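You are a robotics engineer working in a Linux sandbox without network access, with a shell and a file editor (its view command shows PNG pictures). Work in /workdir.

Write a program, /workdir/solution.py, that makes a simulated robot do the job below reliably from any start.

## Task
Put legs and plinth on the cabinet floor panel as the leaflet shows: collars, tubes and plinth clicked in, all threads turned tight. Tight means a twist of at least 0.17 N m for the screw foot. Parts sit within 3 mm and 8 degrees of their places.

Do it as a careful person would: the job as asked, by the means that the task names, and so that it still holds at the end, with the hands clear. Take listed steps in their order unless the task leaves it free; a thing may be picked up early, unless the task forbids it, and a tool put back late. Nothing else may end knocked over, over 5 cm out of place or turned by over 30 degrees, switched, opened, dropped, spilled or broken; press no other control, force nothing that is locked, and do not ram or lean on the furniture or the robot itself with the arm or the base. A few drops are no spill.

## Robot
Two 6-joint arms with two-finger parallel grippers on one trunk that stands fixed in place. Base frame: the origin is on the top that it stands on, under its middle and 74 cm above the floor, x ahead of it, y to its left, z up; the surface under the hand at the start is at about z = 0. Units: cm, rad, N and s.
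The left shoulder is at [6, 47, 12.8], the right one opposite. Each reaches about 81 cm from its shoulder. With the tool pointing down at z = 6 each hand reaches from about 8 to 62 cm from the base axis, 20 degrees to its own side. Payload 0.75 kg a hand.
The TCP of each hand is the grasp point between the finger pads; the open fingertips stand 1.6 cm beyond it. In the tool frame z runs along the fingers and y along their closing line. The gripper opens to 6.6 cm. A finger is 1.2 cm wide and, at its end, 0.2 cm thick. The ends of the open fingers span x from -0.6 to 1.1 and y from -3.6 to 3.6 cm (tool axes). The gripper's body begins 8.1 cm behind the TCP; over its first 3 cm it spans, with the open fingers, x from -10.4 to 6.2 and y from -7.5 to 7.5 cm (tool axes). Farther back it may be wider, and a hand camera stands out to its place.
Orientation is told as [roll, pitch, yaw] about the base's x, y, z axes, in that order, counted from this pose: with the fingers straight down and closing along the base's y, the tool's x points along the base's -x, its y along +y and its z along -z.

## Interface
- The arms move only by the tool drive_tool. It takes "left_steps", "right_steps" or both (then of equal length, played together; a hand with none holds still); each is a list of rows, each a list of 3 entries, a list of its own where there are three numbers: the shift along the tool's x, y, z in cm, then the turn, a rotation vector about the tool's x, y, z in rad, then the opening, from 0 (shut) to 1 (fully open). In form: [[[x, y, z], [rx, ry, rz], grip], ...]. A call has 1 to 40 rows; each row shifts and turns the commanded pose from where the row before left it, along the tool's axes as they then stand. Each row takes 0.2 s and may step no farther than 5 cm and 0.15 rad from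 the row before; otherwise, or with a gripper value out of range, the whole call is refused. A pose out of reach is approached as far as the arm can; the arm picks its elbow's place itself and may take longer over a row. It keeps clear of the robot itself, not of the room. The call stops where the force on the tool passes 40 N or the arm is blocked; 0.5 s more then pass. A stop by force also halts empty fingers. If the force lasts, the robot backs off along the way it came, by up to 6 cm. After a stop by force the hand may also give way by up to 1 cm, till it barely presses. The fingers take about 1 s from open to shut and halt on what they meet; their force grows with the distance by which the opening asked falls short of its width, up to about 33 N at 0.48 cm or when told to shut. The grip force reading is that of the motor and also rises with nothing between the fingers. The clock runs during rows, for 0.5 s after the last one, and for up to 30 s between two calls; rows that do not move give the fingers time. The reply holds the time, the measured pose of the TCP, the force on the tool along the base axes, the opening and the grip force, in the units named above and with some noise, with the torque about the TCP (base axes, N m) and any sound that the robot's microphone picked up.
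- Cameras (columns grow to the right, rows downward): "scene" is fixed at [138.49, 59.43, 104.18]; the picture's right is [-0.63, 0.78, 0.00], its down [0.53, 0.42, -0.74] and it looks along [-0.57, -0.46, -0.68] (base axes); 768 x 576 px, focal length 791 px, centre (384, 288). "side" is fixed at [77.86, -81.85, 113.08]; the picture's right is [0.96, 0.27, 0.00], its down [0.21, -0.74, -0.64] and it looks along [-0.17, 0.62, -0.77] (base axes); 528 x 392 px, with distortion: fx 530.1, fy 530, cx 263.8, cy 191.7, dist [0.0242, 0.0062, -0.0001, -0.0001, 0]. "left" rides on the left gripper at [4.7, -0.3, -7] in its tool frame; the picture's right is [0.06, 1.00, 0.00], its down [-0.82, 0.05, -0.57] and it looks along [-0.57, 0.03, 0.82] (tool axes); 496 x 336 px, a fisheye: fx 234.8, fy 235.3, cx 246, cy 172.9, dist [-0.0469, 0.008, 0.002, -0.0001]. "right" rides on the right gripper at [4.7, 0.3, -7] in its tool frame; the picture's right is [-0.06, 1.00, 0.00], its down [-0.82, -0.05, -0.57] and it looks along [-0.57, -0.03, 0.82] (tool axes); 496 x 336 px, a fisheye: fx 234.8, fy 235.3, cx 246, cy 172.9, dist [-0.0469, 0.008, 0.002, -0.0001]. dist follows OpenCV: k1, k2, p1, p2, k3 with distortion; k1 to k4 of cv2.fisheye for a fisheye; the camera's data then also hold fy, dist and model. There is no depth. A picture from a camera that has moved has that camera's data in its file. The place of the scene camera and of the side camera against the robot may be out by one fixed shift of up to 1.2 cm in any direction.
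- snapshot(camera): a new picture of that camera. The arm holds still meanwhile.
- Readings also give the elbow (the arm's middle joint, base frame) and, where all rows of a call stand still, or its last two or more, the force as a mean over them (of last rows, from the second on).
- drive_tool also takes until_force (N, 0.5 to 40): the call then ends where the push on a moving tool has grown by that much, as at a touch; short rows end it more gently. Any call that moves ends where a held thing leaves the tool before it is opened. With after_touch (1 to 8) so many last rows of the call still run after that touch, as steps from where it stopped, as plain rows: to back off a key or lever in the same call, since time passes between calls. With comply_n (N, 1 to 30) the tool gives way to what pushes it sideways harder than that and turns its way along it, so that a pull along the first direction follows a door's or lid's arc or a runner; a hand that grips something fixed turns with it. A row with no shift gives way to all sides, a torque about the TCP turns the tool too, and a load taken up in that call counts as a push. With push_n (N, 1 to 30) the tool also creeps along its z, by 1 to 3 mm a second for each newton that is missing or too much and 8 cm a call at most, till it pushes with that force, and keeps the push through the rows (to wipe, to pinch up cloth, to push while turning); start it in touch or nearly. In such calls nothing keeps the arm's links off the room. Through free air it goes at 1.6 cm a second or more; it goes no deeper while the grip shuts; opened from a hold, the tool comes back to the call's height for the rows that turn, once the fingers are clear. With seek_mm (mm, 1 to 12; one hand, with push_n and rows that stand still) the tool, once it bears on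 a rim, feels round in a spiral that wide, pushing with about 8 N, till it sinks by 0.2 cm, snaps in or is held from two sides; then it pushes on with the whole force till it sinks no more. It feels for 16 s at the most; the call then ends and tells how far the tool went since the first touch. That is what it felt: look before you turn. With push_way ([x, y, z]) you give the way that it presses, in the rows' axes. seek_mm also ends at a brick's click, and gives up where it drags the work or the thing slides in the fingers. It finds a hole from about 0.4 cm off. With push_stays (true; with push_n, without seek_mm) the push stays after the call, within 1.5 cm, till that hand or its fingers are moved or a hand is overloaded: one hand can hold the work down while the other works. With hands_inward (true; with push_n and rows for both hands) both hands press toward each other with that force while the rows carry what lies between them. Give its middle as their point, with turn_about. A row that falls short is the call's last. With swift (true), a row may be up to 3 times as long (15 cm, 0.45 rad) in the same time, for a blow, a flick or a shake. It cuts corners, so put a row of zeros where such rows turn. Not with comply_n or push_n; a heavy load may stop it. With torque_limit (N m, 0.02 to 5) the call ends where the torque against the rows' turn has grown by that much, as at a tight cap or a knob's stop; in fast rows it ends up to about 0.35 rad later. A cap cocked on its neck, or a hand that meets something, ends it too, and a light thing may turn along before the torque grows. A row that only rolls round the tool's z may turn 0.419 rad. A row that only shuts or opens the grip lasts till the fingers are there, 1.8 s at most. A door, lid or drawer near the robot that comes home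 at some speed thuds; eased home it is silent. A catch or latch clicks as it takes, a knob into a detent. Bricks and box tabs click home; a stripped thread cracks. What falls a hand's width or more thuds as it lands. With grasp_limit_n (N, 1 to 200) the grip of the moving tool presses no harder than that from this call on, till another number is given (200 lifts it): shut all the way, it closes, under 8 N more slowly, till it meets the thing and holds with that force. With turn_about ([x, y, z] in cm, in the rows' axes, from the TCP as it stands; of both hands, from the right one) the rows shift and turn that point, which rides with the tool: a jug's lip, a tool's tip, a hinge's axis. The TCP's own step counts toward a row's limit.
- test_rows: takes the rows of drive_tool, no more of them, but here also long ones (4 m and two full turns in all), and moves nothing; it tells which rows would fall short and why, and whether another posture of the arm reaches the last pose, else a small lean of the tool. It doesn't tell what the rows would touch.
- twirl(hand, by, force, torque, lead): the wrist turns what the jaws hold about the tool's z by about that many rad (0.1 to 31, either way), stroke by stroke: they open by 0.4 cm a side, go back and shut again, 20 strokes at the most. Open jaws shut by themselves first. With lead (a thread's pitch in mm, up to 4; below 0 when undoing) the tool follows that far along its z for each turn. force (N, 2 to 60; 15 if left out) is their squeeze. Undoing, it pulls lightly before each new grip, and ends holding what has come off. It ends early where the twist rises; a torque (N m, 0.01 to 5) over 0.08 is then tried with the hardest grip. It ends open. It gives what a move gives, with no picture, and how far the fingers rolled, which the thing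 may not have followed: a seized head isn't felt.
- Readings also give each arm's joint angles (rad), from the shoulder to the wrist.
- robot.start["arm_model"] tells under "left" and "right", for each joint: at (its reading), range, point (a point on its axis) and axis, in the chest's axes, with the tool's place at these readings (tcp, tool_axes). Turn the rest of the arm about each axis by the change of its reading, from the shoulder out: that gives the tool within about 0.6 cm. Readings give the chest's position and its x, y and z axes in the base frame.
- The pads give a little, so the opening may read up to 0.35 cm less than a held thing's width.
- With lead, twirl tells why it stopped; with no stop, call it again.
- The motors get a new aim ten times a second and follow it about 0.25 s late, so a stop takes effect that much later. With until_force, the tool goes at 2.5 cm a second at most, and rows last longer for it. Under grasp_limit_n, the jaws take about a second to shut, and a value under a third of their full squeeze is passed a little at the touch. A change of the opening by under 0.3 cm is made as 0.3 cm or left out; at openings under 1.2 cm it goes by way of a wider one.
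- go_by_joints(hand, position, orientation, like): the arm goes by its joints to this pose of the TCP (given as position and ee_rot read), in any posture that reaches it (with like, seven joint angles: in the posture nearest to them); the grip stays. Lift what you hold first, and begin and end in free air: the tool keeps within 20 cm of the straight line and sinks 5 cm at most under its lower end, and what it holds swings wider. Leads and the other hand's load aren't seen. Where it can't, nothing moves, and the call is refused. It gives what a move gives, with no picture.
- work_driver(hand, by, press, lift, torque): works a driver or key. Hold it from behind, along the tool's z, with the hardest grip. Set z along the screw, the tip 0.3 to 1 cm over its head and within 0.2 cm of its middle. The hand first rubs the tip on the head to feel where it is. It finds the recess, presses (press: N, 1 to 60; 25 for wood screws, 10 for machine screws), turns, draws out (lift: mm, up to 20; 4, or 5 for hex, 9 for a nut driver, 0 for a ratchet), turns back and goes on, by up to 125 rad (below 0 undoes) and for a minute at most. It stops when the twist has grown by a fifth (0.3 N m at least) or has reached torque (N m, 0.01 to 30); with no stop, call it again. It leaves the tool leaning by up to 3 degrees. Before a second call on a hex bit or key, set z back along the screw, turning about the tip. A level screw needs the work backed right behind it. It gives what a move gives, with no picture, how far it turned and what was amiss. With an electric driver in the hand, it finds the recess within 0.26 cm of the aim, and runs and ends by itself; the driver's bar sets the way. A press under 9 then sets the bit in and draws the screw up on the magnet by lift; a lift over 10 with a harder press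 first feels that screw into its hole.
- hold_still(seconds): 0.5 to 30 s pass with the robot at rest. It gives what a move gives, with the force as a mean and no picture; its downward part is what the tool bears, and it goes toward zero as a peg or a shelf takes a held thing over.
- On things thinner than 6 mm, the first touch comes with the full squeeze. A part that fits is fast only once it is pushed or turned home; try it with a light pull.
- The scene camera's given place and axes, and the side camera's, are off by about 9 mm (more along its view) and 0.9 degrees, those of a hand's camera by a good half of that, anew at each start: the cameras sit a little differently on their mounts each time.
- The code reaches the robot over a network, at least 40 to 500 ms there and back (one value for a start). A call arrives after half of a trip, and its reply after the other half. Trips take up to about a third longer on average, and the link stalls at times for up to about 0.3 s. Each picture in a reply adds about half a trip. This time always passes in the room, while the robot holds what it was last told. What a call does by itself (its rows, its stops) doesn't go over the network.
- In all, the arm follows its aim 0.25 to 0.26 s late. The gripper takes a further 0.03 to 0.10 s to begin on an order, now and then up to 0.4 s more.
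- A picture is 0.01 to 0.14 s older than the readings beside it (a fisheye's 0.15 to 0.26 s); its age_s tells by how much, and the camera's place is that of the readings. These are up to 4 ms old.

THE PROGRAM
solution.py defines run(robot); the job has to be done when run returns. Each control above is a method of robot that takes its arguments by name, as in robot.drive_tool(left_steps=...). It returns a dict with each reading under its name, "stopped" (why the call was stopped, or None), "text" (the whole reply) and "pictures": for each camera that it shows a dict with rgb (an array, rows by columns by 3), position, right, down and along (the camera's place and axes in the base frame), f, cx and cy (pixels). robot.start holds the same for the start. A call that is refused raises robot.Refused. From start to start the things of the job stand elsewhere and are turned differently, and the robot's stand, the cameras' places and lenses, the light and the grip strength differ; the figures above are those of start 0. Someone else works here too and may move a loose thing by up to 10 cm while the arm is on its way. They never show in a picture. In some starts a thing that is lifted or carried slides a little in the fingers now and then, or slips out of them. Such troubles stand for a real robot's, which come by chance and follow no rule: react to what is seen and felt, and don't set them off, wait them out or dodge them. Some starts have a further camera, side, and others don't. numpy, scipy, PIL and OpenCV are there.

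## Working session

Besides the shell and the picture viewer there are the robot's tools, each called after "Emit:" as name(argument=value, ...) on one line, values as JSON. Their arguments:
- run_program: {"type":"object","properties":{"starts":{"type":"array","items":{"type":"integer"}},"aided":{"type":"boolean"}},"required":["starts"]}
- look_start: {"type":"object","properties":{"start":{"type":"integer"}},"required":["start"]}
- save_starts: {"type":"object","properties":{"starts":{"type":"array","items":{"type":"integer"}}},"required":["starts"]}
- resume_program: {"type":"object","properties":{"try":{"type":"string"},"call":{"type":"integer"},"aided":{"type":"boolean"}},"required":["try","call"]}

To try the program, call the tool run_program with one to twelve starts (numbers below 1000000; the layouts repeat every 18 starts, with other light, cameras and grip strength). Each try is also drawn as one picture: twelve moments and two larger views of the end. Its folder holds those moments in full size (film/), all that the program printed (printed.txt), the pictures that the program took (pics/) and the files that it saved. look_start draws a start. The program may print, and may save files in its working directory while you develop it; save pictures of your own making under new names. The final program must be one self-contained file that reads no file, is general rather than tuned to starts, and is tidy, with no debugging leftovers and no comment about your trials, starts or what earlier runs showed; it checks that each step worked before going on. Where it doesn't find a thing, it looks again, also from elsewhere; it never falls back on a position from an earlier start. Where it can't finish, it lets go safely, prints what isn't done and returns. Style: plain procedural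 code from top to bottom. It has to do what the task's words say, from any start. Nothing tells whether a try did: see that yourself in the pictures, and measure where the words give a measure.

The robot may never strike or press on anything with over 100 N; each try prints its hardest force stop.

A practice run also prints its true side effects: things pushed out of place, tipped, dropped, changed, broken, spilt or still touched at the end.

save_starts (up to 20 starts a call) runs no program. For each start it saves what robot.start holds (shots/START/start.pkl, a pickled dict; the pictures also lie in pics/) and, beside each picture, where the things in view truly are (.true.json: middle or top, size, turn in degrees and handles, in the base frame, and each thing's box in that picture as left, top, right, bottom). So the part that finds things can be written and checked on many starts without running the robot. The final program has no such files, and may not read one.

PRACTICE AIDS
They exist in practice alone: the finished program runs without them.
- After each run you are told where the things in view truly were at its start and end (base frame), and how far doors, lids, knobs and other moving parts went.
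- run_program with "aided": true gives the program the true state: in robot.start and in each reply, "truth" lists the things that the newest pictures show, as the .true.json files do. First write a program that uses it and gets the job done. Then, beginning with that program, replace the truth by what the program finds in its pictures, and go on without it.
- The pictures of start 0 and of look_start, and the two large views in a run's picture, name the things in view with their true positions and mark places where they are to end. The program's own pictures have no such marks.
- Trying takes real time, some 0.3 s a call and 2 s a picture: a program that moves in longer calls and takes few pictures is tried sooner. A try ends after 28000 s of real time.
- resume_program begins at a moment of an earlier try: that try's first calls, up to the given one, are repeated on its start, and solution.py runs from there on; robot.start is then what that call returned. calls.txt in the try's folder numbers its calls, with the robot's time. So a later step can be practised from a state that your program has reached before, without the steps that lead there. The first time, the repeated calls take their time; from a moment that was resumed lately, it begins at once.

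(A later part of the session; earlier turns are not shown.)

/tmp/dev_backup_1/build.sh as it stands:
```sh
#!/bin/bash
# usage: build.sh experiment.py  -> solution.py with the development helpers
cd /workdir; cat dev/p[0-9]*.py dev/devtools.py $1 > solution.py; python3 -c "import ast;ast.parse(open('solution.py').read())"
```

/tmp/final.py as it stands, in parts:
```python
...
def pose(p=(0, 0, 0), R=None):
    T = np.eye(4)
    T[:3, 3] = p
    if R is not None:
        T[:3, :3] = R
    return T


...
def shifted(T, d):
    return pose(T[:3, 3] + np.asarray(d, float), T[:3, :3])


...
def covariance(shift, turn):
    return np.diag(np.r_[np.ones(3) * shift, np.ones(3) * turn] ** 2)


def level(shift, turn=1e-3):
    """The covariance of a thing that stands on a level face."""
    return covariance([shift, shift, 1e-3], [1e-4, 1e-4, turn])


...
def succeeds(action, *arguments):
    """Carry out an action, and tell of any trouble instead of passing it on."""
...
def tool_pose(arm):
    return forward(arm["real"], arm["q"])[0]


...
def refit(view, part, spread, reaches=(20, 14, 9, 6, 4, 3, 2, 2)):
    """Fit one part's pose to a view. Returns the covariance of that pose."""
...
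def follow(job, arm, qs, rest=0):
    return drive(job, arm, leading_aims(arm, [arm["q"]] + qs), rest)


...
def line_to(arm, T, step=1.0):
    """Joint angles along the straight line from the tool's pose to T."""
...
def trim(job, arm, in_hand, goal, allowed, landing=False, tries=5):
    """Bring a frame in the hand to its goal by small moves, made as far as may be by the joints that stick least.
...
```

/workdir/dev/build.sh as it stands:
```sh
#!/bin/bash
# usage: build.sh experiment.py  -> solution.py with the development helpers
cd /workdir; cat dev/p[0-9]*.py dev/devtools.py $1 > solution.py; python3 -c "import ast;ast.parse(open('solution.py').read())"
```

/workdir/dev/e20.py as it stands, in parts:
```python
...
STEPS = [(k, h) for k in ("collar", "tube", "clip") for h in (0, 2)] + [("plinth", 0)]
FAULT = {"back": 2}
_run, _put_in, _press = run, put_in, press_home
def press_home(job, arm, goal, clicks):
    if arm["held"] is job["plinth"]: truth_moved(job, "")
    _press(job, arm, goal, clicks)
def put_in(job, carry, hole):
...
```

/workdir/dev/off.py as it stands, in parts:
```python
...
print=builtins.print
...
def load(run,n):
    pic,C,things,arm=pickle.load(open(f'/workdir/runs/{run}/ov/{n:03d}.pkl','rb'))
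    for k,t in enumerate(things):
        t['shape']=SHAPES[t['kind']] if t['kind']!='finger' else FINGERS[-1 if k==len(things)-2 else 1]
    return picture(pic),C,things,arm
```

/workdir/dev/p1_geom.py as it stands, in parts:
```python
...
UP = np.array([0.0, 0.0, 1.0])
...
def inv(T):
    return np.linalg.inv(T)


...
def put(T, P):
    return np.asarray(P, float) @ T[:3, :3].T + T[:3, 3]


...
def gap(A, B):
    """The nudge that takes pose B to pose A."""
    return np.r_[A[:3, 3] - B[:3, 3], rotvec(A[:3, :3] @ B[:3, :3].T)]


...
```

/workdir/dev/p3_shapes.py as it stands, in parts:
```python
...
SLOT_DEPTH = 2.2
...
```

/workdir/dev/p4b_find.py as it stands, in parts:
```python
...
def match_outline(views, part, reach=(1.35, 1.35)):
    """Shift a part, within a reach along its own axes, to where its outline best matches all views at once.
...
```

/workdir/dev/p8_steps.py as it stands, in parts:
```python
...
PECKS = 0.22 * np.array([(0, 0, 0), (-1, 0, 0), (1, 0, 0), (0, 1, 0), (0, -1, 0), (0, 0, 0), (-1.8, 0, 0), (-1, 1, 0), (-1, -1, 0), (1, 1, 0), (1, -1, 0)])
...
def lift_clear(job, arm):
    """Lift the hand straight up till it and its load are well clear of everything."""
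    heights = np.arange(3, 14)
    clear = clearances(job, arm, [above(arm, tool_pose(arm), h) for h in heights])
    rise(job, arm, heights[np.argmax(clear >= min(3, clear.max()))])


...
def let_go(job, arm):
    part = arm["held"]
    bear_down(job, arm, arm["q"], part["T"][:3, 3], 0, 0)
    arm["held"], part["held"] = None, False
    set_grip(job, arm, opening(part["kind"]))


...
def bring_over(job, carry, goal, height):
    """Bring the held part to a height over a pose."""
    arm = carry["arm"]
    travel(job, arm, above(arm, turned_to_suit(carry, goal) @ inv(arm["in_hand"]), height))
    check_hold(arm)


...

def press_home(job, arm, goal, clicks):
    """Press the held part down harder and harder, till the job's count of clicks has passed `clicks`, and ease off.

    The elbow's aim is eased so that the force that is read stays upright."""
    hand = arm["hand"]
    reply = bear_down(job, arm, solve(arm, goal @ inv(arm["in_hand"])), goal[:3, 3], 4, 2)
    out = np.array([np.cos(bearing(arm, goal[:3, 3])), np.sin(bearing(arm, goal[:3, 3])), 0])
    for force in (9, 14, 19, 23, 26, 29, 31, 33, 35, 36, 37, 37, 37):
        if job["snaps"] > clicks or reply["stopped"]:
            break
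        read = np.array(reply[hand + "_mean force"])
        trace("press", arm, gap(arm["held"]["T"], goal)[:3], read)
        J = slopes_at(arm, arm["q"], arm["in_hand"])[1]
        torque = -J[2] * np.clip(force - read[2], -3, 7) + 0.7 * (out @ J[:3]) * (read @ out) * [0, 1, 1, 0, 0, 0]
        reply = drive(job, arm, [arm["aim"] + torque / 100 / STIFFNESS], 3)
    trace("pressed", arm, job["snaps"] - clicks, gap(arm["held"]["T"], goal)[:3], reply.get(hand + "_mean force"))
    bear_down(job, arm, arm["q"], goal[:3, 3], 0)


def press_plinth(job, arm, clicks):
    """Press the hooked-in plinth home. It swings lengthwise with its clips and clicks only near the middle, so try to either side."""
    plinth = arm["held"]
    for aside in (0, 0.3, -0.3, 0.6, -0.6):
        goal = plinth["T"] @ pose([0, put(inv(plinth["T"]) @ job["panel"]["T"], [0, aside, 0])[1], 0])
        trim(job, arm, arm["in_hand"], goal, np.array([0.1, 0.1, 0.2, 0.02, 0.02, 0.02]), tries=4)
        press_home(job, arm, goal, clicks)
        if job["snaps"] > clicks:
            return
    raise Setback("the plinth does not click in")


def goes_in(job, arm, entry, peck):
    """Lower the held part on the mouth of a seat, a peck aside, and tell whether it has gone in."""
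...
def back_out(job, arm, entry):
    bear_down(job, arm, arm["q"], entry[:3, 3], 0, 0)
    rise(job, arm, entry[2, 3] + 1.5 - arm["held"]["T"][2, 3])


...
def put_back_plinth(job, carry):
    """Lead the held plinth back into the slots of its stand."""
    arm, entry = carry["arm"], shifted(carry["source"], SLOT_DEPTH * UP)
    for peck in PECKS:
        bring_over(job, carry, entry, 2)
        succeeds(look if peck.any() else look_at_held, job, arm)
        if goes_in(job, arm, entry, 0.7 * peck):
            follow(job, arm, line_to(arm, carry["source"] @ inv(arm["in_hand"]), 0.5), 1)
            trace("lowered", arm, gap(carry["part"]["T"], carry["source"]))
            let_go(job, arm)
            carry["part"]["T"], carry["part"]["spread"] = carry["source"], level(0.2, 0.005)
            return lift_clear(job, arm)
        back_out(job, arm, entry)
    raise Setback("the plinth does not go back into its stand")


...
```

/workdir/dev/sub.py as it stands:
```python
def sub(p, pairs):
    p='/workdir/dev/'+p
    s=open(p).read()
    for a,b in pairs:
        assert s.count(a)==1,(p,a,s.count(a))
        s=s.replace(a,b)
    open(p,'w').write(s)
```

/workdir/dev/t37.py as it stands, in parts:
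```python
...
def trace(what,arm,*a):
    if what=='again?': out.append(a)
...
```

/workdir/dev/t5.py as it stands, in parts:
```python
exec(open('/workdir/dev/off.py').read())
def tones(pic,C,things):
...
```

```bash
cd /workdir; cat dev/p4_fit.py dev/p4b_find.py; cat dev/off.py
```

```text
# ---------------------------------------------------------------- fitting the shapes to a picture

def picture(pic):
    """The picture with its float copy, its gain in each channel and the colours that things should have in it."""
    return dict(pic, image=pic["rgb"].astype(np.float32), gain=np.ones(3), colours=COLOURS)


def judge_light(pic, C, things, before=1.0):
    """Set a picture's gain and colours by how bright it shows the mat, the panel and the plinth."""
    uv = pixel_grid(pic, 10)
    colour = render(pic, C, things, uv)[1]
    known = np.isin(colour, (MAT, WHITE, BLUE)) & in_picture(pic, uv)
    gains = np.geomspace(0.5, 2.6, 120)
    wanted = np.minimum(COLOURS[colour[known]] * gains[:, None, None], 255)
    misfit = np.minimum(np.log(wanted / (sample(pic["image"], uv)[known] + 1)) ** 2, 0.2) * (1 + (colour[known, None] == MAT))
    pic["gain"] = gains[(misfit.sum(1) + 3 * np.log(gains[:, None] / before) ** 2).argmin(0)]
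    pic["colours"] = np.minimum(COLOURS * pic["gain"], 255)


def visible_edges(pic, C, things, used):
    """The edges that the things numbered in `used` should show from the camera pose C."""
    eye, to_camera = C[:3, 3], inv(C)
    rows = [outline(things[k], eye) for k in used]
    owner = np.concatenate([np.full(len(r), k) for k, r in zip(used, rows)])
    local = np.vstack([r[:, :3] for r in rows])
    P = np.vstack([put(things[k]["T"], r[:, :3]) for k, r in zip(used, rows)])
    D = np.vstack([r[:, 3:] @ things[k]["T"][:3, :3].T for k, r in zip(used, rows)])
    Pc = put(to_camera, P)
    uv = project(pic, Pc)
    along = project(pic, put(to_camera, P + 0.01 * D)) - uv
    keep = in_picture(pic, uv, 5) & (Pc[:, 2] > 0)
    owner, local, P, uv, along = owner[keep], local[keep], P[keep], uv[keep], along[keep]
    normal = unit(along)[:, ::-1] * [1, -1]
    steps = np.array([-2.5, -0.3, 0.3, 2.5])
    depth, colour, hit = render(pic, C, things, uv[:, None] + normal[:, None] * steps[:, None])
    keep = (colour[:, 0] == colour[:, 1]) & (colour[:, 2] == colour[:, 3]) & (colour[:, 1] != colour[:, 2])
    keep &= (depth[:, 1:3].min(1) > np.linalg.norm(P - eye, axis=1) * 0.97 - 0.1) & (hit[:, 1:3] == owner[:, None]).any(1)
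    keep &= (colour != FINGER).all(1)
    keep &= (colour != ROOM).all(1) | np.isin(colour, (BLACK, WHITE)).any(1)
    keep &= np.linalg.norm(pic["colours"][colour[:, 2]] - pic["colours"][colour[:, 1]], axis=1) > 55 * min(1, pic["gain"].mean())
    return {"owner": owner[keep], "local": local[keep], "uv": uv[keep], "normal": normal[keep],
            "sides": colour[keep, 1:3], "weight": np.minimum(1, np.linalg.norm(along[keep], axis=1) * 100 * 0.25 / 2.5)}


def edge_strength(pic, edges, reach):
    """How well the picture matches each edge at every half pixel along its normal."""
    steps = np.arange(-reach - 2, reach + 2.01, 0.5)
    at = edges["uv"][:, None] + edges["normal"][:, None] * steps[:, None]
    along = edges["normal"][:, None, ::-1] * [1, -1]
    line = (sample(pic["image"], at) + sample(pic["image"], at + along) + sample(pic["image"], at - along)) / 3
    a, b = pic["colours"][edges["sides"][:, 0]], pic["colours"][edges["sides"][:, 1]]
    level = np.einsum("nsc,nc->ns", line, (b - a) / ((b - a) ** 2).sum(1)[:, None])
    strength = level[:, 6:-2] - level[:, 2:-6]
    bright = np.log(line.mean(2) + 15)
    off = np.maximum(np.abs(bright[:, :-8] - np.log(a.mean(1) + 15)[:, None]), np.abs(bright[:, 8:] - np.log(b.mean(1) + 15)[:, None]))
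    likeness = np.exp(-(np.maximum(off - 0.35, 0) / 0.35) ** 2) * in_picture(pic, at[:, 4:-4], 2)
    return steps[4:-4], strength, likeness


def find_edges(pic, edges, reach):
    """How far along its normal each edge shows, and whether it shows at all."""
    steps, strength, likeness = edge_strength(pic, edges, reach)
    peak = np.zeros_like(strength, bool)
    peak[:, 1:-1] = (strength[:, 1:-1] >= strength[:, :-2]) & (strength[:, 1:-1] > strength[:, 2:])
    score = np.minimum(strength, 0.6) * likeness * peak
    k = np.clip((score * (1 - 0.4 * (steps / reach) ** 2)).argmax(1), 1, len(steps) - 2)
    i = np.arange(len(k))
    a, b, c = strength[i, k - 1], strength[i, k], strength[i, k + 1]
    return steps[k] + 0.5 * np.clip(0.5 * (c - a) / (2 * b - a - c + 1e-9), -1, 1), score[i, k] > 0.15


def edge_slopes(pic, C, things, edges):
    """Where each edge lies, and the pixels that it moves along its normal per shift of its thing."""
    poses = np.array([t["T"] for t in things])[edges["owner"]]
    P = np.einsum("nij,nj->ni", poses[:, :3, :3], edges["local"]) + poses[:, :3, 3]
    to_camera = inv(C)
    return P, np.stack([((project(pic, put(to_camera, P + 0.01 * e)) - edges["uv"]) * edges["normal"]).sum(1) * 100 for e in np.eye(3)], 1)


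def fit(pic, C, things, spread, free=None, used=None, reaches=(12, 8, 5, 3, 2, 2)):
    """Fit the camera's pose, and the poses of the free things, to the edges in a picture.

    spread is the covariance of the camera's guess, and free maps a thing's number to the covariance of its guess.
    The free things are updated in place. Returns the camera's pose, the covariance of all that was fitted
    and, for each thing, how many edges it should show against known things and how many of them were found."""
    free = free or {}
    used = [k for k, t in enumerate(things) if t["kind"] != "finger"] if used is None else used
    riders = {k: [k] + [i for i, t in enumerate(things) if "hole" in t and things[k]["kind"] == "panel"] for k in free}
    n = 6 + 6 * len(free)
    prior = np.zeros((n, n))
    for j, S in enumerate([spread] + list(free.values())):
        prior[6 * j:6 * j + 6, 6 * j:6 * j + 6] = np.linalg.inv(S)
    guesses = [C] + [things[k]["T"] for k in free]
    H, seen = prior, np.zeros((len(things), 2))
    for reach in reaches:
        edges = visible_edges(pic, C, things, used)
        if len(edges["uv"]) < 5:
            break
        offset, found = find_edges(pic, edges, reach)
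        P, g = edge_slopes(pic, C, things, edges)
        J = np.hstack([-g, -np.cross(P - C[:3, 3], g)] + [np.hstack([g, np.cross(P - things[k]["T"][:3, 3], g)])
                                                         * np.isin(edges["owner"], riders[k])[:, None] for k in free])
        drift = np.concatenate([gap(a, b) for a, b in zip([C] + [things[k]["T"] for k in free], guesses)])
        step = np.zeros(n)
        for width in np.geomspace(reach, max(0.5, reach / 6), 6):
            w = found * edges["weight"] / (1 + ((offset - J @ step) / width) ** 2) ** 2 / max(1.0, width) ** 2
            H = prior + (J.T * w) @ J
            step = np.linalg.solve(H, (J.T * w) @ offset - prior @ drift)
        C = nudged(C, step[:6])
        for j, k in enumerate(free):
            origin = things[k]["T"][:3, 3]
            move = nudged(pose(origin), step[6 + 6 * j:12 + 6 * j]) @ pose(-origin)
            for i in riders[k]:
                things[i]["T"] = move @ things[i]["T"]
        good = found & (np.abs(offset - J @ step) < 1.0)
        sure = edges["weight"] * (edges["sides"] != ROOM).all(1)
        seen = np.stack([np.bincount(edges["owner"], w, len(things)) for w in (sure, sure * good)], 1)
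    return C, np.linalg.inv(H), seen


def share(seen):
    return seen[..., 1].sum() / max(seen[..., 0].sum(), 1)


def covariance(shift, turn):
    return np.diag(np.r_[np.ones(3) * shift, np.ones(3) * turn] ** 2)


def level(shift, turn=1e-3):
    """The covariance of a thing that stands on a level face."""
    return covariance([shift, shift, 1e-3], [1e-4, 1e-4, turn])


def align_roughly(pic, C, things, spread):
    """The camera pose within its spread at which the picture's light and dark best match the things."""
    h, w = pic["rgb"].shape[:2]
    uv = pixel_grid(pic, 9)
    solid = [t for t in things if t["kind"] != "finger" and not t.get("held")]
    carried = [t for t in things if t["kind"] == "finger" or t.get("held")]
    depth, colour, _ = render(pic, C, solid, uv)
    clear = (render(pic, C, carried, uv)[2] < 0) & in_picture(pic, uv, 0)
    mask = cv2.resize(cv2.erode(clear.astype(np.float32), np.ones((2, 2))), (w, h))
    keep = (colour != ROOM) & (depth < 80)
    P, wanted = rays(pic, uv[keep]) @ C[:3, :3].T * depth[keep, None], np.log(COLOURS[colour[keep]] + 20)
    wanted = np.c_[wanted.mean(1), 1.5 * (wanted[:, 0] - wanted[:, 2])]
    image = np.log(pic["image"] + 20)
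    image = np.dstack([image.mean(2), 1.5 * (image[..., 0] - image[..., 2]), mask])
    image = cv2.GaussianBlur(image, (0, 0), 1.5)
    random = np.random.default_rng(0)
    prior = np.linalg.inv(spread)
    mean, S = np.zeros(6), spread
    for _ in range(7):
        tries = np.vstack([mean, random.multivariate_normal(mean, S, 250)])
        at = project(pic, (P - tries[:, None, :3]) @ (rot(tries[:, 3:]) @ C[:3, :3]))
        got = sample(image, at)
        weight = got[..., 2:] * in_picture(pic, at, 0)[..., None]
        total = weight.sum(1, keepdims=True) + 1e-6
        a = got[..., :2] - (got[..., :2] * weight).sum(1, keepdims=True) / total
        b = wanted - (wanted * weight).sum(1, keepdims=True) / total
        score = (a * b * weight).sum((1, 2)) / np.sqrt((a * a * weight).sum((1, 2)) * (b * b * weight).sum((1, 2)) + 1e-6)
        score -= 0.003 * np.einsum("ni,ij,nj->n", tries, prior, tries)
        best = tries[np.argsort(-score)[:20]]
        S = 0.7 * np.cov(best.T) + 0.3 * S
        mean = best.mean(0)
    return nudged(C, mean)


def fit_mount(pic, mount, width):
    """Where the hand's camera really sits, told by the outline of the fingers, and the share of it that was found."""
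    blades = [{"kind": "blade", "T": f["T"], "shape": [dict(f["shape"][0], colour=BLACK)]} for f in fingers(np.eye(4), width)]
    edges = visible_edges(pic, mount, blades, [0, 1])
    P = np.array([put(blades[k]["T"], p) for k, p in zip(edges["owner"], edges["local"])])
    outward = np.where(edges["sides"][:, :1] == BLACK, 3, -3) * edges["normal"]
    grey = np.log(cv2.GaussianBlur(pic["image"].mean(2), (0, 0), 1.5) + 20)
    span = np.arange(-1.8, 1.81, 0.15)
    tries = np.stack(np.meshgrid(span, span, span), -1).reshape(-1, 3)
    uv = project(pic, (P - mount[:3, 3] - tries[:, None]) @ mount[:3, :3])
    score = np.clip(sample(grey, uv + outward) - sample(grey, uv - outward), -1, 0.8).mean(1)
    best = score.argmax()
    pic = dict(pic, colours=COLOURS.copy())
    pic["colours"][[BLACK, ROOM]] = np.median(sample(pic["image"], np.stack([uv[best] - outward, uv[best] + outward])), 1)
    mount = fit(pic, shifted(mount, tries[best]), blades, covariance(0.5, 0.005), reaches=(8, 5, 3, 2, 2))[0]
    edges = visible_edges(pic, mount, blades, [0, 1])
    if len(edges["uv"]) < 5:
        return mount, 0.0
    offset, found = find_edges(pic, edges, 2)
    return mount, np.mean(found & (np.abs(offset) < 1))

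# ---------------------------------------------------------------- finding the kit and its loose parts

KIT = {"collar": 4, "tube": 4, "clip": 2, "foot": 4}


def guess_panel(pic, C):
    """The poses at which the picture, seen from above, is most like a white panel on a darker ground."""
    xs, ys, span = np.arange(-5, 115, 0.5), np.arange(-75, 75, 0.5), np.arange(-30, 30.1, 0.5)
    uv = project(pic, put(inv(C), np.stack(np.broadcast_arrays(xs[:, None], ys, PANEL_TOP), -1)))
    image = np.log(sample(pic["image"].mean(2), uv) + 20)
    image += np.random.default_rng(0).normal(0, 0.05, image.shape).astype(np.float32)
    yaws, scores, poses = np.radians(np.arange(0, 360, 4)), [], []
    for yaw in yaws:
        x, y, _ = np.moveaxis(np.stack(np.broadcast_arrays(span[:, None], span, 0), -1) @ rot(UP * yaw), -1, 0)
        white, ground = (np.abs(x) < 10.5) & (np.abs(y) < 19), (x > -16) & (x < 11.5) & (np.abs(y) < 24)
        scores.append(cv2.matchTemplate(image, np.float32(white), cv2.TM_CCOEFF_NORMED, mask=np.float32(ground)))
    scores = np.nan_to_num(scores)
    for _ in range(6):
        k, i, j = np.unravel_index(scores.argmax(), scores.shape)
        scores[:, max(i - 24, 0):i + 24, max(j - 24, 0):j + 24] = -1
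        poses += [pose([xs[i] + 30, ys[j] + 30, PANEL_TOP], rot(UP * (yaws[k] + flip))) for flip in (0, np.pi)]
    return poses


def find_kit(pic):
    """The panel, the board under it and the plinth in the board's stand as one picture shows them, or None."""
    spread, fits = covariance(1.2, 0.02), []
    for T in guess_panel(pic, camera_pose(pic)):
        kit = [{"kind": "board", "T": T, "shape": SHAPES["panel"] + SHAPES["board"]}]
        judge_light(pic, camera_pose(pic), kit)
        C, _, seen = fit(pic, camera_pose(pic), kit, spread, {0: level(2, 0.1)}, reaches=(16, 12, 8, 5, 3, 2, 2))
        fits.append((seen[0, 1], C, kit[0]["T"]))
    _, C, T = max(fits, key=lambda f: f[0])
    things = [thing("panel", T), thing("board", T), thing("plinth", T @ pose(IN_STAND))]
    judge_light(pic, C, things)
    seen = fit(pic, C, things, spread, {0: level(1, 0.03), 2: level(0.5, 0.005)})[2]
    trace("kit", None, T[:3, 3], np.degrees(yaw_of(T)), [round(f[0]) for f in fits], seen.round().tolist(), pic["gain"])
    return things if share(seen[0]) > 0.55 and seen[:, 1].sum() > 60 else None


def footing(job, P):
    """Points brought down on what they stand on: the panel, the mat or the table."""
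    P = P * [1, 1, 0] + (job["board"]["T"][2, 3] - PANEL_TOP) * UP
    for t, solid in ((job["board"], SHAPES["board"][1]), (job["panel"], SHAPES["panel"][0])):
        p = put(inv(t["T"]), P)[..., :2]
        P[((p > solid["low"][:2]) & (p < solid["high"][:2])).all(-1), 2] = t["T"][2, 3] + solid["high"][2]
    return P


def ground(job, step):
    """A grid of points on and round the board."""
    x, y = np.meshgrid(np.arange(-29, 18, step), np.arange(-56, 56, step))
    return footing(job, put(job["board"]["T"], np.dstack([x, y, 0 * x])))


def sight(view):
    """A view with an image of its brightness, and of how far off the known things lie behind each pixel."""
    pic, C, things = view
    h, w = pic["rgb"].shape[:2]
    depth, colour, _ = render(pic, C, things, pixel_grid(pic, 4))
    depth = np.where(cv2.dilate(np.uint8(colour == FINGER), np.ones((5, 5))), 0, depth)
    bright = (cv2.GaussianBlur(pic["image"], (0, 0), 0.7) / pic["gain"]).mean(2)
    return pic, C, np.float32(np.dstack([bright, cv2.resize(np.float32(depth), (w, h), interpolation=cv2.INTER_NEAREST)]))


def brightness(seen_from, P):
    """How bright a table of points shows, and which of them are in plain view."""
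    pic, C, image = seen_from
    p = put(inv(C), P)
    uv = project(pic, p)
    got = sample(image, uv)
    return got[..., 0], in_picture(pic, uv) & (np.linalg.norm(p, axis=-1) < got[..., 1])


def blackness(sights, P):
    """For rows of points: the sum of how black each is in the view that shows it least so, and how many are seen at all."""
    least, seen = np.ones(P.shape[:-1]), np.zeros(P.shape[:-1], bool)
    for bright, sees in (brightness(s, P) for s in sights):
        least, seen = np.where(sees, np.minimum(least, np.clip((82 - bright) / 24, 0, 1)), least), seen | sees
    return (least * seen).sum(1), seen.sum(1)


def black_bodies(job, sights, kind):
    """Places, and how well the views show a part's body there as black and the air close round it as not."""
    around = np.random.default_rng(0).uniform([-4, -4, 0.2], [4, 4, 9.5], (30000, 3))
    d = distance([thing(kind, np.eye(4))], around)
    body, air = around[(d > -0.45) & (d < -0.12)][:100], around[(d > 0.4) & (d < 1.1)][:120]
    P = ground(job, 0.6).reshape(-1, 3)
    black, seen = blackness(sights, P[:, None] + body[:12])
    P = P[np.argsort(np.maximum(0.3 * seen, 2) - black)[:3000]]
    (a, m), (b, n) = (blackness(sights, P[:, None] + points) for points in (body, air))
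    return P, a / np.maximum(m, 50) - b / np.maximum(n, 1)


def rings(job, sights):
    """Places, and how well the views show edges along the two rims of a clip that lies there."""
    step, rim = 0.125, SHAPES["clip"][0]
    P, span = ground(job, step), np.arange(-20, 21) * step
    z = span + 1j * span[:, None]
    band = np.exp(-(np.minimum(abs(abs(z) - rim["r"]), abs(abs(z) - rim["bore"])) / 0.12) ** 2)
    kernel = band / band.sum() * np.exp(2j * np.angle(z))
    total, count = 0, 1
    for bright, sees in (brightness(s, P + rim["z"][1] * UP) for s in sights):
        dy, dx = np.gradient(np.log(bright + 20))
        field = np.exp(2j * np.arctan2(dy, dx)) * np.minimum(np.hypot(dx, dy) / 0.04, 1) * sees
        total = total + cv2.filter2D(field.real, -1, kernel.real) + cv2.filter2D(field.imag, -1, kernel.imag)
        count = count + cv2.filter2D(sees * 1.0, -1, abs(kernel))
    return P[::2, ::2].reshape(-1, 3), (total / count)[::2, ::2].ravel()


def candidates(job, sights, kind):
    """The likeliest poses of standing parts of a kind."""
    P, score = rings(job, sights) if kind == "clip" else black_bodies(job, sights, kind)
    best = []
    for p in P[np.argsort(-score)][:np.sum(score > 0.15)]:
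        if len(best) < 20 and apart(p, best + known_parts(job), 2.5):
            best.append(thing(kind, pose(p)))
    return best


def known_parts(job):
    return [t for t in job["things"] if t["kind"] in KIT]


def apart(p, things, least):
    return all(np.hypot(*(p - t["T"][:3, 3])[:2]) > least for t in things)


def match_outline(views, part, reach=(1.35, 1.35)):
    """Shift a part, within a reach along its own axes, to where its outline best matches all views at once.

    Returns how much of it shows there."""
    xs, ys = (np.arange(-r, r + 0.01, 0.15) for r in reach)
    shifts = np.array([(x, y, 0) for x in xs for y in ys]) @ part["T"][:3, :3].T
    total, count = np.zeros(len(shifts)), 20
    for pic, C, things in views:
        edges = visible_edges(pic, C, things + [part], [len(things)])
        if len(edges["uv"]):
            uv = project(pic, put(inv(C), put(part["T"], edges["local"]) + shifts[:, None]))
            contrast = np.clip(0.6 * np.diff(np.log(pic["colours"][edges["sides"]].mean(2) + 20))[:, 0], -0.35, 0.35)
            a, b = (sample(pic["image"], uv + side * edges["normal"]).mean(2) + 20 for side in (-1.5, 1.5))
            total += np.clip(np.log(b / a) / np.copysign(np.maximum(abs(contrast), 0.1), contrast), -0.5, 1) @ edges["weight"]
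            count += edges["weight"].sum()
    part["T"] = shifted(part["T"], shifts[total.argmax()])
    return total.max() / count


def find_again(views, group, reach, least_gain):
    """Shift a group of things to where the views show the first of them, if it matches clearly better there."""
    views, far = [(pic, C, [t for t in things if not any(t is g for g in group)]) for pic, C, things in views], dict(group[0])
    gain = [match_outline(views, far, reach) for _ in range(3)][-1] - match_outline(views, dict(group[0]), (0.15, 0.15))
    shift = (far["T"] - group[0]["T"])[:3, 3]
    trace("again?", None, group[0]["kind"], round(gain, 3), shift)
    if gain > least_gain:
        for t in group:
            t["T"] = shifted(t["T"], shift)


def find_panel_again(job):
    """Follow the panel, with all that sits in it, if the scene camera shows that it has been moved."""
    pic = snapshot(job, "scene")
    judge_light(pic, job["scene"], job["things"])
    find_again([(pic, job["scene"], job["things"])], [job["panel"]] + [t for t in job["things"] if "hole" in t], (10.5, 10.5), 0.1)


def missing(job, kind):
    return KIT[kind] - sum(t["kind"] == kind for t in job["things"])


def find_parts(job, views):
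    """Add the loose parts that the views show to the job's things, as many as are missing of each kind."""
    sights = [sight(view) for view in views]
    parts = [part for kind in KIT if missing(job, kind) for part in candidates(job, sights, kind)]
    for score, part in sorted(((match_outline(views, part), part) for part in parts), key=lambda pair: -pair[0]):
        kind = part["kind"]
        if score > 0.3 and missing(job, kind) and apart(part["T"][:3, 3], known_parts(job), 3.2):
            turned = [thing(kind, pose(part["T"][:3, 3], rot(UP * yaw))) for yaw in np.radians(np.arange(0, 360, 15 if kind == "clip" else 360))]
            scores = [match_outline(views, t) for t in turned]
            trace("found", None, kind, turned[np.argmax(scores)]["T"][:3, 3], 15 * np.argmax(scores), round(max(scores), 2))
            if max(scores) > (0.42 if kind == "clip" else 0.52):
                part = dict(turned[np.argmax(scores)], spread=level(0.3, 0.15 if kind == "clip" else 1e-3))
                for things in [job["things"]] + [view[2] for view in views]:
                    things.append(part)
import sys,glob
exec(''.join(open(f).read() for f in sorted(glob.glob('/workdir/dev/p[0-9]*.py'))+['/workdir/dev/devtools.py']))
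print=builtins.print
sys.path.insert(0,'/workdir/dev')
from mont import mont
def trace(*a): pass
def load(run,n):
    pic,C,things,arm=pickle.load(open(f'/workdir/runs/{run}/ov/{n:03d}.pkl','rb'))
    for k,t in enumerate(things):
        t['shape']=SHAPES[t['kind']] if t['kind']!='finger' else FINGERS[-1 if k==len(things)-2 else 1]
    return picture(pic),C,things,arm
```

```bash
cd /workdir; cat dev/p3_shapes.py | sed -n 1,110p
```

```text
# ---------------------------------------------------------------- shapes of the kit's parts and of the fingers

ROOM, FINGER, BLACK, WHITE, STRIPE, MAT, WOOD, BLUE, CREAM, TABLE, SHADE = range(11)
COLOURS = np.array([[140, 132, 120], [35, 35, 35], [32, 32, 33], [232, 232, 232], [155, 165, 185], [100, 107, 120],
                    [135, 95, 45], [105, 113, 132], [200, 195, 175], [195, 192, 183], [125, 120, 103]], float)


def ring(r, z0, z1, colour, bore=0.0):
    return {"r": r, "z": (z0, z1), "bore": bore, "colour": colour}


def hull(points, colour, traced=True):
    """A convex solid: its faces' planes and its sharp edges."""
    h = ConvexHull(np.array(points, float))
    edges = [h.points[np.delete(h.simplices[i], k)] for i in range(len(h.simplices))
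             for k, j in enumerate(h.neighbors[i]) if i < j and h.equations[i, :3] @ h.equations[j, :3] < 0.999]
    return {"planes": np.unique(h.equations.round(5), axis=0), "edges": edges if traced else [], "colour": colour,
            "low": h.min_bound, "high": h.max_bound, "z": (h.min_bound[2], h.max_bound[2])}


def box(x, y, z, colour, traced=True):
    return hull([(a, b, c) for a in x for b in y for c in z], colour, traced)


# The panel's frame: origin in the middle of its upper face, -x toward the edge marked for the plinth.
HOLES = np.array([[-3.5, -13.5, 0], [6.0, -13.5, 0], [-3.5, 13.5, 0], [6.0, 13.5, 0]])
HOLE_RADIUS = 1.72
PANEL_TOP = 2.7
MAT_TOP = 0.9
IN_STAND = np.array([-15.1, 0, 0.9])
SLOT_DEPTH = 2.2

# A part's origin is the middle of its underside; the plinth's lies between the tips of its two hooks.
SHAPES = {
    "panel": [dict(box((-10.5, 10.5), (-19, 19), (-1.8, 0), WOOD), top=WHITE, patch=((-9.8, -18.7), (-8.4, 18.7), STRIPE), holes=HOLES)],
    "board": [box((-19.7, 11.3), (-40, 40), (-2.7, -2.0), WOOD), box((-19.48, 11.08), (-39.78, 39.78), (-2.6, -1.8), MAT),
              box((-28, 13), (-55, 55), (-3, -2.7), TABLE, False)]
             + [box((-18.2, -4.0), (y - 2, y + 2), (-1.8, -0.4), WOOD) for y in (26.2, 35.2)]
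             + [box(x, (y - 1.5, y + 1.5), (-1.8, 0.4), WOOD) for y in (-8, 8) for x in ((-19.3, -17.93), (-16.67, -15.3))],
    "collar": [ring(1.66, 0, 1.0, BLACK), ring(2.79, 1.0, 1.38, BLACK), ring(2.13, 1.38, 3.36, BLACK)],
    "tube": [ring(1.665, 0, 8.14, BLACK)],
    "foot": [ring(1.17, 0, 2.9, BLACK), ring(2.55, 2.9, 4.0, BLACK)],
    "clip": [dict(ring(2.24, 0, 1.6, SHADE, 1.75), top=CREAM), dict(box((-2.6, -2.1), (-0.55, 0.55), (0, 1.6), SHADE), top=CREAM),
             dict(box((-4.2, -2.6), (-0.8, 0.8), (0, 1.6), SHADE), top=CREAM, patch=((-3.85, -0.45), (-2.95, 0.45), SHADE))],
    "plinth": [dict(box((-2.8, -1.6), (-19, 19), (-2.7, 6.5), BLUE), top=STRIPE)]
              + [box(x, (y - w, y + w), z, ROOM, False) for y in (-13.5, 13.5)
                 for x, w, z in (((-1.6, -1.5), 1.2, (0.9, 3.5)), ((-1.5, 0.4), 0.5, (1.4, 1.9)), ((-0.35, 0.35), 0.35, (0, 1.4)))],
}
SHAPES["lug"] = SHAPES["clip"][1:]


# The leaflet stands beyond the board's plinth side; the hands keep out of these steps of room.
LEAFLET_ROOM = [box((-55, x), (-26, 26), (-3, z), ROOM) for x, z in ((-24.5, 6), (-30, 15), (-36, 24))]


def thing(kind, T):
    return {"kind": kind, "T": T, "shape": SHAPES[kind]}


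def colour_at(solid, P):
    """The colours at points on a solid whose upper face differs from its sides and may bear a patch and holes."""
    colour = np.full(len(P), solid["top"])
    if "patch" in solid:
        low, high, patch = solid["patch"]
        colour[((P[:, :2] > low) & (P[:, :2] < high)).all(1)] = patch
    for hole in solid.get("holes", []):
        colour[np.linalg.norm(P - hole, axis=1) < HOLE_RADIUS] = solid["colour"]
    colour[P[:, 2] < solid["z"][1] - 1e-3] = solid["colour"]
    return colour


def cast(things, origin, directions):
    """For rays from one point: the distance, colour and number of the first thing that each meets."""
    n = len(directions)
    depth, colour, owner = np.full(n, 1e4), np.full(n, ROOM), np.full(n, -1)
    with np.errstate(divide="ignore", invalid="ignore"):
        for k, t in enumerate(things):
            o = (origin - t["T"][:3, 3]) @ t["T"][:3, :3]
            d = directions @ t["T"][:3, :3] + 1e-12
            for s in t["shape"]:
                if "planes" in s:
                    slope = d @ s["planes"][:, :3].T
                    at = -(s["planes"][:, :3] @ o + s["planes"][:, 3]) / slope
                    near = np.where(slope < 0, at, -1e9).max(1)
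                    far = np.where(slope > 0, at, 1e9).min(1)
                else:
                    a, b = d[:, 0] ** 2 + d[:, 1] ** 2, d[:, :2] @ o[:2]
                    root = np.sqrt(b * b - a * (o[:2] @ o[:2] - s["r"] ** 2))
                    z0, z1 = (s["z"][0] - o[2]) / d[:, 2], (s["z"][1] - o[2]) / d[:, 2]
                    near = np.maximum((-b - root) / a, np.minimum(z0, z1))
                    far = np.minimum((-b + root) / a, np.maximum(z0, z1))
                    if s["bore"]:
                        root = np.sqrt(b * b - a * (o[:2] @ o[:2] - s["bore"] ** 2))
                        near = np.where((near > (-b - root) / a) & (near < (-b + root) / a), (-b + root) / a, near)
                hit = (near < far) & (near > 0) & (near < depth)
                depth[hit], colour[hit], owner[hit] = near[hit], s["colour"], k
                if "top" in s:
                    colour[hit] = colour_at(s, o + d[hit] * near[hit, None])
    return depth, colour, owner


def render(pic, C, things, uv):
    """What the camera at C should show at some pixels: distances, colours and the things' numbers."""
    return [a.reshape(uv.shape[:-1]) for a in cast(things, C[:3, 3], rays(pic, uv.reshape(-1, 2)) @ C[:3, :3].T)]


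def line_points(a, b, step):
    a, b = np.array(a, float), np.array(b, float)
    n = max(2, int(np.linalg.norm(b - a) / step))
```

```bash
cd /workdir; cat > dev/t41.py <<'E'
exec(open('/workdir/dev/off.py').read())
import re
for f in sorted(glob.glob('/workdir/runs/03[13468]_*/log.txt')):
    run=f.split('/')[3]; L=open(f).read().split('\n')
    mode=[l for l in L if l.startswith('MODE')]
    for i,l in enumerate(L):
        if 'CHECKPOINT plinth0_0' in l:
            n=int(re.search(r'#(\d+)',L[i-1]).group(1))
            try: pic,C,things,_=load(run,n)
            except Exception as e: print(run,e); continue
            k=[j for j,t in enumerate(things) if t['kind']=='plinth'][0]
            pl=things[k]; rest=things[:k]+things[k+1:]
            base=match_outline([(pic,C,rest)],dict(pl),(0,0))
            out=[]
            for d in (0,):
                p=dict(pl,T=pl['T']@pose([0,d,0]))
                s=match_outline([(pic,C,rest)],p,(0,1.5))
                out.append((round(put(inv(pl['T']),p['T'][:3,3])[1],2),round(s-base,3)))
            res=[]
            for d in (-0.7,0,0.7):
                p=dict(pl,T=pl['T']@pose([0,d,0])); th=rest+[p]
                y=p['T'][:3,1]
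                S=covariance(0.03,0.002); S[:3,:3]+=np.outer(y,y)*0.6**2
                refit((pic,C,th),p,S,(8,5,3,2,2)); res.append(round(put(inv(pl['T']),p['T'][:3,3])[1],2))
            nxt=[x for x in L[i:i+80] if x.startswith('  pressed')][:1]
            print(run,n,mode[0][5:] if mode else '',out,res,nxt[0][:11] if nxt else '')
E
python3 dev/t41.py
```

```text
031_start2016 267  [(np.float64(0.0), np.float64(-0.0))] [np.float64(-0.21), np.float64(-0.21), np.float64(-0.2)]   pressed 1
031_start2018 301  [(np.float64(-0.0), np.float64(-0.0))] [np.float64(-0.75), np.float64(-0.74), np.float64(-0.03)]   pressed 1
031_start2021 254  [(np.float64(0.15), np.float64(0.005))] [np.float64(0.01), np.float64(0.03), np.float64(0.05)]   pressed 1
031_start2022 265  [(np.float64(0.15), np.float64(0.005))] [np.float64(0.01), np.float64(0.04), np.float64(0.07)]   pressed 1
031_start2025 258  [(np.float64(-0.3), np.float64(0.004))] [np.float64(-0.28), np.float64(-0.22), np.float64(0.07)]   pressed 1
031_start2026 250  [(np.float64(-0.15), np.float64(0.006))] [np.float64(-0.04), np.float64(-0.03), np.float64(-0.02)]   pressed 1
031_start2027 269  [(np.float64(0.0), np.float64(0.0))] [np.float64(-0.81), np.float64(-0.02), np.float64(-0.01)]   pressed 1
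031_start2028 248  [(np.float64(-0.15), np.float64(0.02))] [np.float64(-0.53), np.float64(-0.0), np.float64(0.06)]   pressed 1
031_start2029 252  [(np.float64(0.0), np.float64(-0.0))] [np.float64(-0.28), np.float64(-0.02), np.float64(0.03)]   pressed 1
031_start2032 246  [(np.float64(-0.0), np.float64(-0.0))] [np.float64(-0.01), np.float64(0.0), np.float64(0.01)]   pressed 1
031_start2033 295  [(np.float64(-0.15), np.float64(0.011))] [np.float64(-0.75), np.float64(-0.1), np.float64(0.57)]   pressed 1
033_start0 152 3 (-110, 25) [(np.float64(-0.3), np.float64(0.045))] [np.float64(-0.5), np.float64(-0.0), np.float64(-0.01)]   pressed 1
033_start1 126 4 (-8, 45) [(np.float64(-0.15), np.float64(0.0))] [np.float64(0.04), np.float64(0.18), np.float64(0.34)]   pressed 1
033_start13 156 7 (20, -85) [(np.float64(-0.0), np.float64(0.0))] [np.float64(-0.24), np.float64(-0.0), np.float64(0.38)]   pressed 1
033_start14 151 6 (80, -45) [(np.float64(-0.15), np.float64(0.015))] [np.float64(0.02), np.float64(0.06), np.float64(0.12)]   pressed 1
033_start19 169 5 (-25, -150) [(np.float64(-0.6), np.float64(0.02))] [np.float64(-0.66), np.float64(-0.65), np.float64(0.34)]   pressed 1
033_start3 220 2 (170, 7) [(np.float64(0.15), np.float64(0.011))] [np.float64(-0.5), np.float64(0.26), np.float64(0.86)]   pressed 0
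033_start7 142 0 (45, -10) [(np.float64(-0.0), np.float64(0.0))] [np.float64(-0.01), np.float64(0.01), np.float64(0.01)]   pressed 1
034_start1 220 4 (-8, 45) [(np.float64(-0.3), np.float64(0.005))] [np.float64(-0.09), np.float64(0.02), np.float64(0.1)]   pressed 1
034_start10 186 3 (-110, 25) [(np.float64(0.9), np.float64(0.009))] [np.float64(-0.61), np.float64(-0.15), np.float64(0.62)]   pressed 1
034_start11 198 1 (-60, 100) [(np.float64(-0.15), np.float64(0.005))] [np.float64(-0.19), np.float64(-0.14), np.float64(0.67)]   pressed 1
034_start15 152 6 (80, -45) [(np.float64(-0.15), np.float64(0.001))] [np.float64(-0.81), np.float64(0.04), np.float64(0.11)]   pressed 1
034_start16 223 2 (170, 7) [(np.float64(1.5), np.float64(0.111))] [np.float64(-0.73), np.float64(0.06), np.float64(1.84)]   pressed 0
034_start19 193 5 (-25, -150) [(np.float64(0.3), np.float64(0.006))] [np.float64(0.03), np.float64(0.05), np.float64(0.07)]   pressed 0
034_start21 181 7 (20, -85) [(np.float64(-0.45), np.float64(0.031))] [np.float64(-0.54), np.float64(0.03), np.float64(0.03)]   pressed 0
034_start22 142 0 (45, -10) [(np.float64(-0.0), np.float64(-0.0))] [np.float64(-0.06), np.float64(-0.04), np.float64(0.69)]   pressed 1
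036_start3600 268  [(np.float64(0.0), np.float64(-0.0))] [np.float64(0.02), np.float64(0.04), np.float64(0.07)]   pressed 0
036_start3605 260  [(np.float64(0.15), np.float64(0.001))] [np.float64(-0.48), np.float64(0.04), np.float64(0.1)]   pressed 1
036_start3606 252  [(np.float64(-0.0), np.float64(0.0))] [np.float64(-0.57), np.float64(-0.04), np.float64(0.64)]   pressed 1
036_start3615 255  [(np.float64(-0.3), np.float64(0.002))] [np.float64(-1.05), np.float64(0.08), np.float64(0.12)]   pressed 1
038_start1 136 {'back': 2, 'dy': 0.45} [(np.float64(-0.75), np.float64(0.025))] [np.float64(-0.41), np.float64(-0.32), np.float64(-0.1)]   pressed 0
038_start14 139 {'back': 2, 'dy': 0.65} [(np.float64(-0.45), np.float64(0.034))] [np.float64(-0.6), np.float64(-0.54), np.float64(0.53)]   pressed 0
038_start14 212 {'back': 2, 'dy': 0.65} [(np.float64(-0.0), np.float64(0.0))] [np.float64(-0.03), np.float64(0.01), np.float64(0.13)]   pressed 1
038_start3600 137 {'back': 2, 'dy': 0.65} [(np.float64(-0.45), np.float64(0.061))] [np.float64(-0.42), np.float64(-0.4), np.float64(-0.37)]   pressed 0
038_start3605 138 {'back': 2, 'dy': 0.45} [(np.float64(-0.6), np.float64(0.016))] [np.float64(-0.64), np.float64(-0.53), np.float64(0.77)]   pressed 0
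038_start3605 193 {'back': 2, 'dy': 0.45} [(np.float64(-0.15), np.float64(0.006))] [np.float64(-0.57), np.float64(0.02), np.float64(0.09)]   pressed 1
038_start3606 124 {'back': 2, 'dy': 0.65} [(np.float64(-0.6), np.float64(0.036))] [np.float64(-0.59), np.float64(-0.56), np.float64(0.7)]   pressed 0
```

```bash
cd /workdir/dev; cp p8_steps.py /tmp/p8_before.py; python3 - <<'E'
from sub import sub
sub('p8_steps.py',[
('''def press_home(job, arm, goal, clicks):''','''def press_home(job, arm, goal, clicks, most=37):'''),
('''        if job["snaps"] > clicks or reply["stopped"]:''','''        if job["snaps"] > clicks or reply["stopped"] or force > most:'''),
('''    for aside in (0, 0.3, -0.3, 0.6, -0.6):
        goal = plinth["T"] @ pose([0, put(inv(plinth["T"]) @ job["panel"]["T"], [0, aside, 0])[1], 0])
        trim(job, arm, arm["in_hand"], goal, np.array([0.1, 0.1, 0.2, 0.02, 0.02, 0.02]), tries=4)
        press_home(job, arm, goal, clicks)
        if job["snaps"] > clicks:
            return
''','''    for aside, most in ((0, 37), (0.35, 31), (-0.35, 31), (0.7, 31), (-0.7, 31)):
        goal = plinth["T"] @ pose([0, put(inv(plinth["T"]) @ job["panel"]["T"], [0, aside, 0])[1], 0])
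        trim(job, arm, arm["in_hand"], goal, np.array([0.1, 0.1, 0.2, 0.02, 0.02, 0.02]), tries=4)
        before = plinth["T"][:3, 3]
        press_home(job, arm, goal, clicks, most)
        if job["snaps"] > clicks:
            return
        # Of the way that the hand drifts under the push, about half is the fingers creeping along the plinth.
        arm["in_hand"] = arm["in_hand"] @ pose([0, 0.5 * put(inv(plinth["T"]), before)[1], 0])
        plinth["T"] = tool_pose(arm) @ arm["in_hand"]
'''),
('''    """Lead the held plinth back into the slots of its stand."""
    arm, entry = carry["arm"], shifted(carry["source"], SLOT_DEPTH * UP)
    for peck in PECKS:
        bring_over(job, carry, entry, 2)
        succeeds(look if peck.any() else look_at_held, job, arm)
        if goes_in(job, arm, entry, 0.7 * peck):
            follow(job, arm, line_to(arm, carry["source"] @ inv(arm["in_hand"]), 0.5), 1)
            trace("lowered", arm, gap(carry["part"]["T"], carry["source"]))
            let_go(job, arm)
            carry["part"]["T"], carry["part"]["spread"] = carry["source"], level(0.2, 0.005)
            return lift_clear(job, arm)
        back_out(job, arm, entry)
''','''    """Lead the held plinth back into the two slots of its stand. Where only one takes it, rock it across the other."""
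    arm, plinth, stand = carry["arm"], carry["part"], carry["source"]
    entry = shifted(stand, SLOT_DEPTH * UP)
    for peck in PECKS:
        bring_over(job, carry, entry, 2)
        succeeds(look_at_held, job, arm)
        for across in (0, 0.3, -0.3, 0.6, -0.6) if goes_in(job, arm, entry, 0.7 * peck) else ():
            follow(job, arm, line_to(arm, stand @ pose([across, 0, 0]) @ inv(arm["in_hand"]), 0.5), 1)
            trace("lowered", arm, across, gap(plinth["T"], stand))
            if plinth["T"][2, 3] < stand[2, 3] + 0.5:
                let_go(job, arm)
                plinth["T"], plinth["spread"] = stand, level(0.2, 0.005)
                return lift_clear(job, arm)
        back_out(job, arm, entry)
'''),
])
E
sed -i 's/^def press_home(job, arm, goal, clicks):/def press_home(job, arm, goal, clicks, most=37):/; s/_press(job, arm, goal, clicks)/_press(job, arm, goal, clicks, most)/; s/FAULT = {"back": 2}/FAULT = {"back": 3}/' e20.py; cd ..; dev/build.sh dev/e20.py
```

```text
(no output)
```

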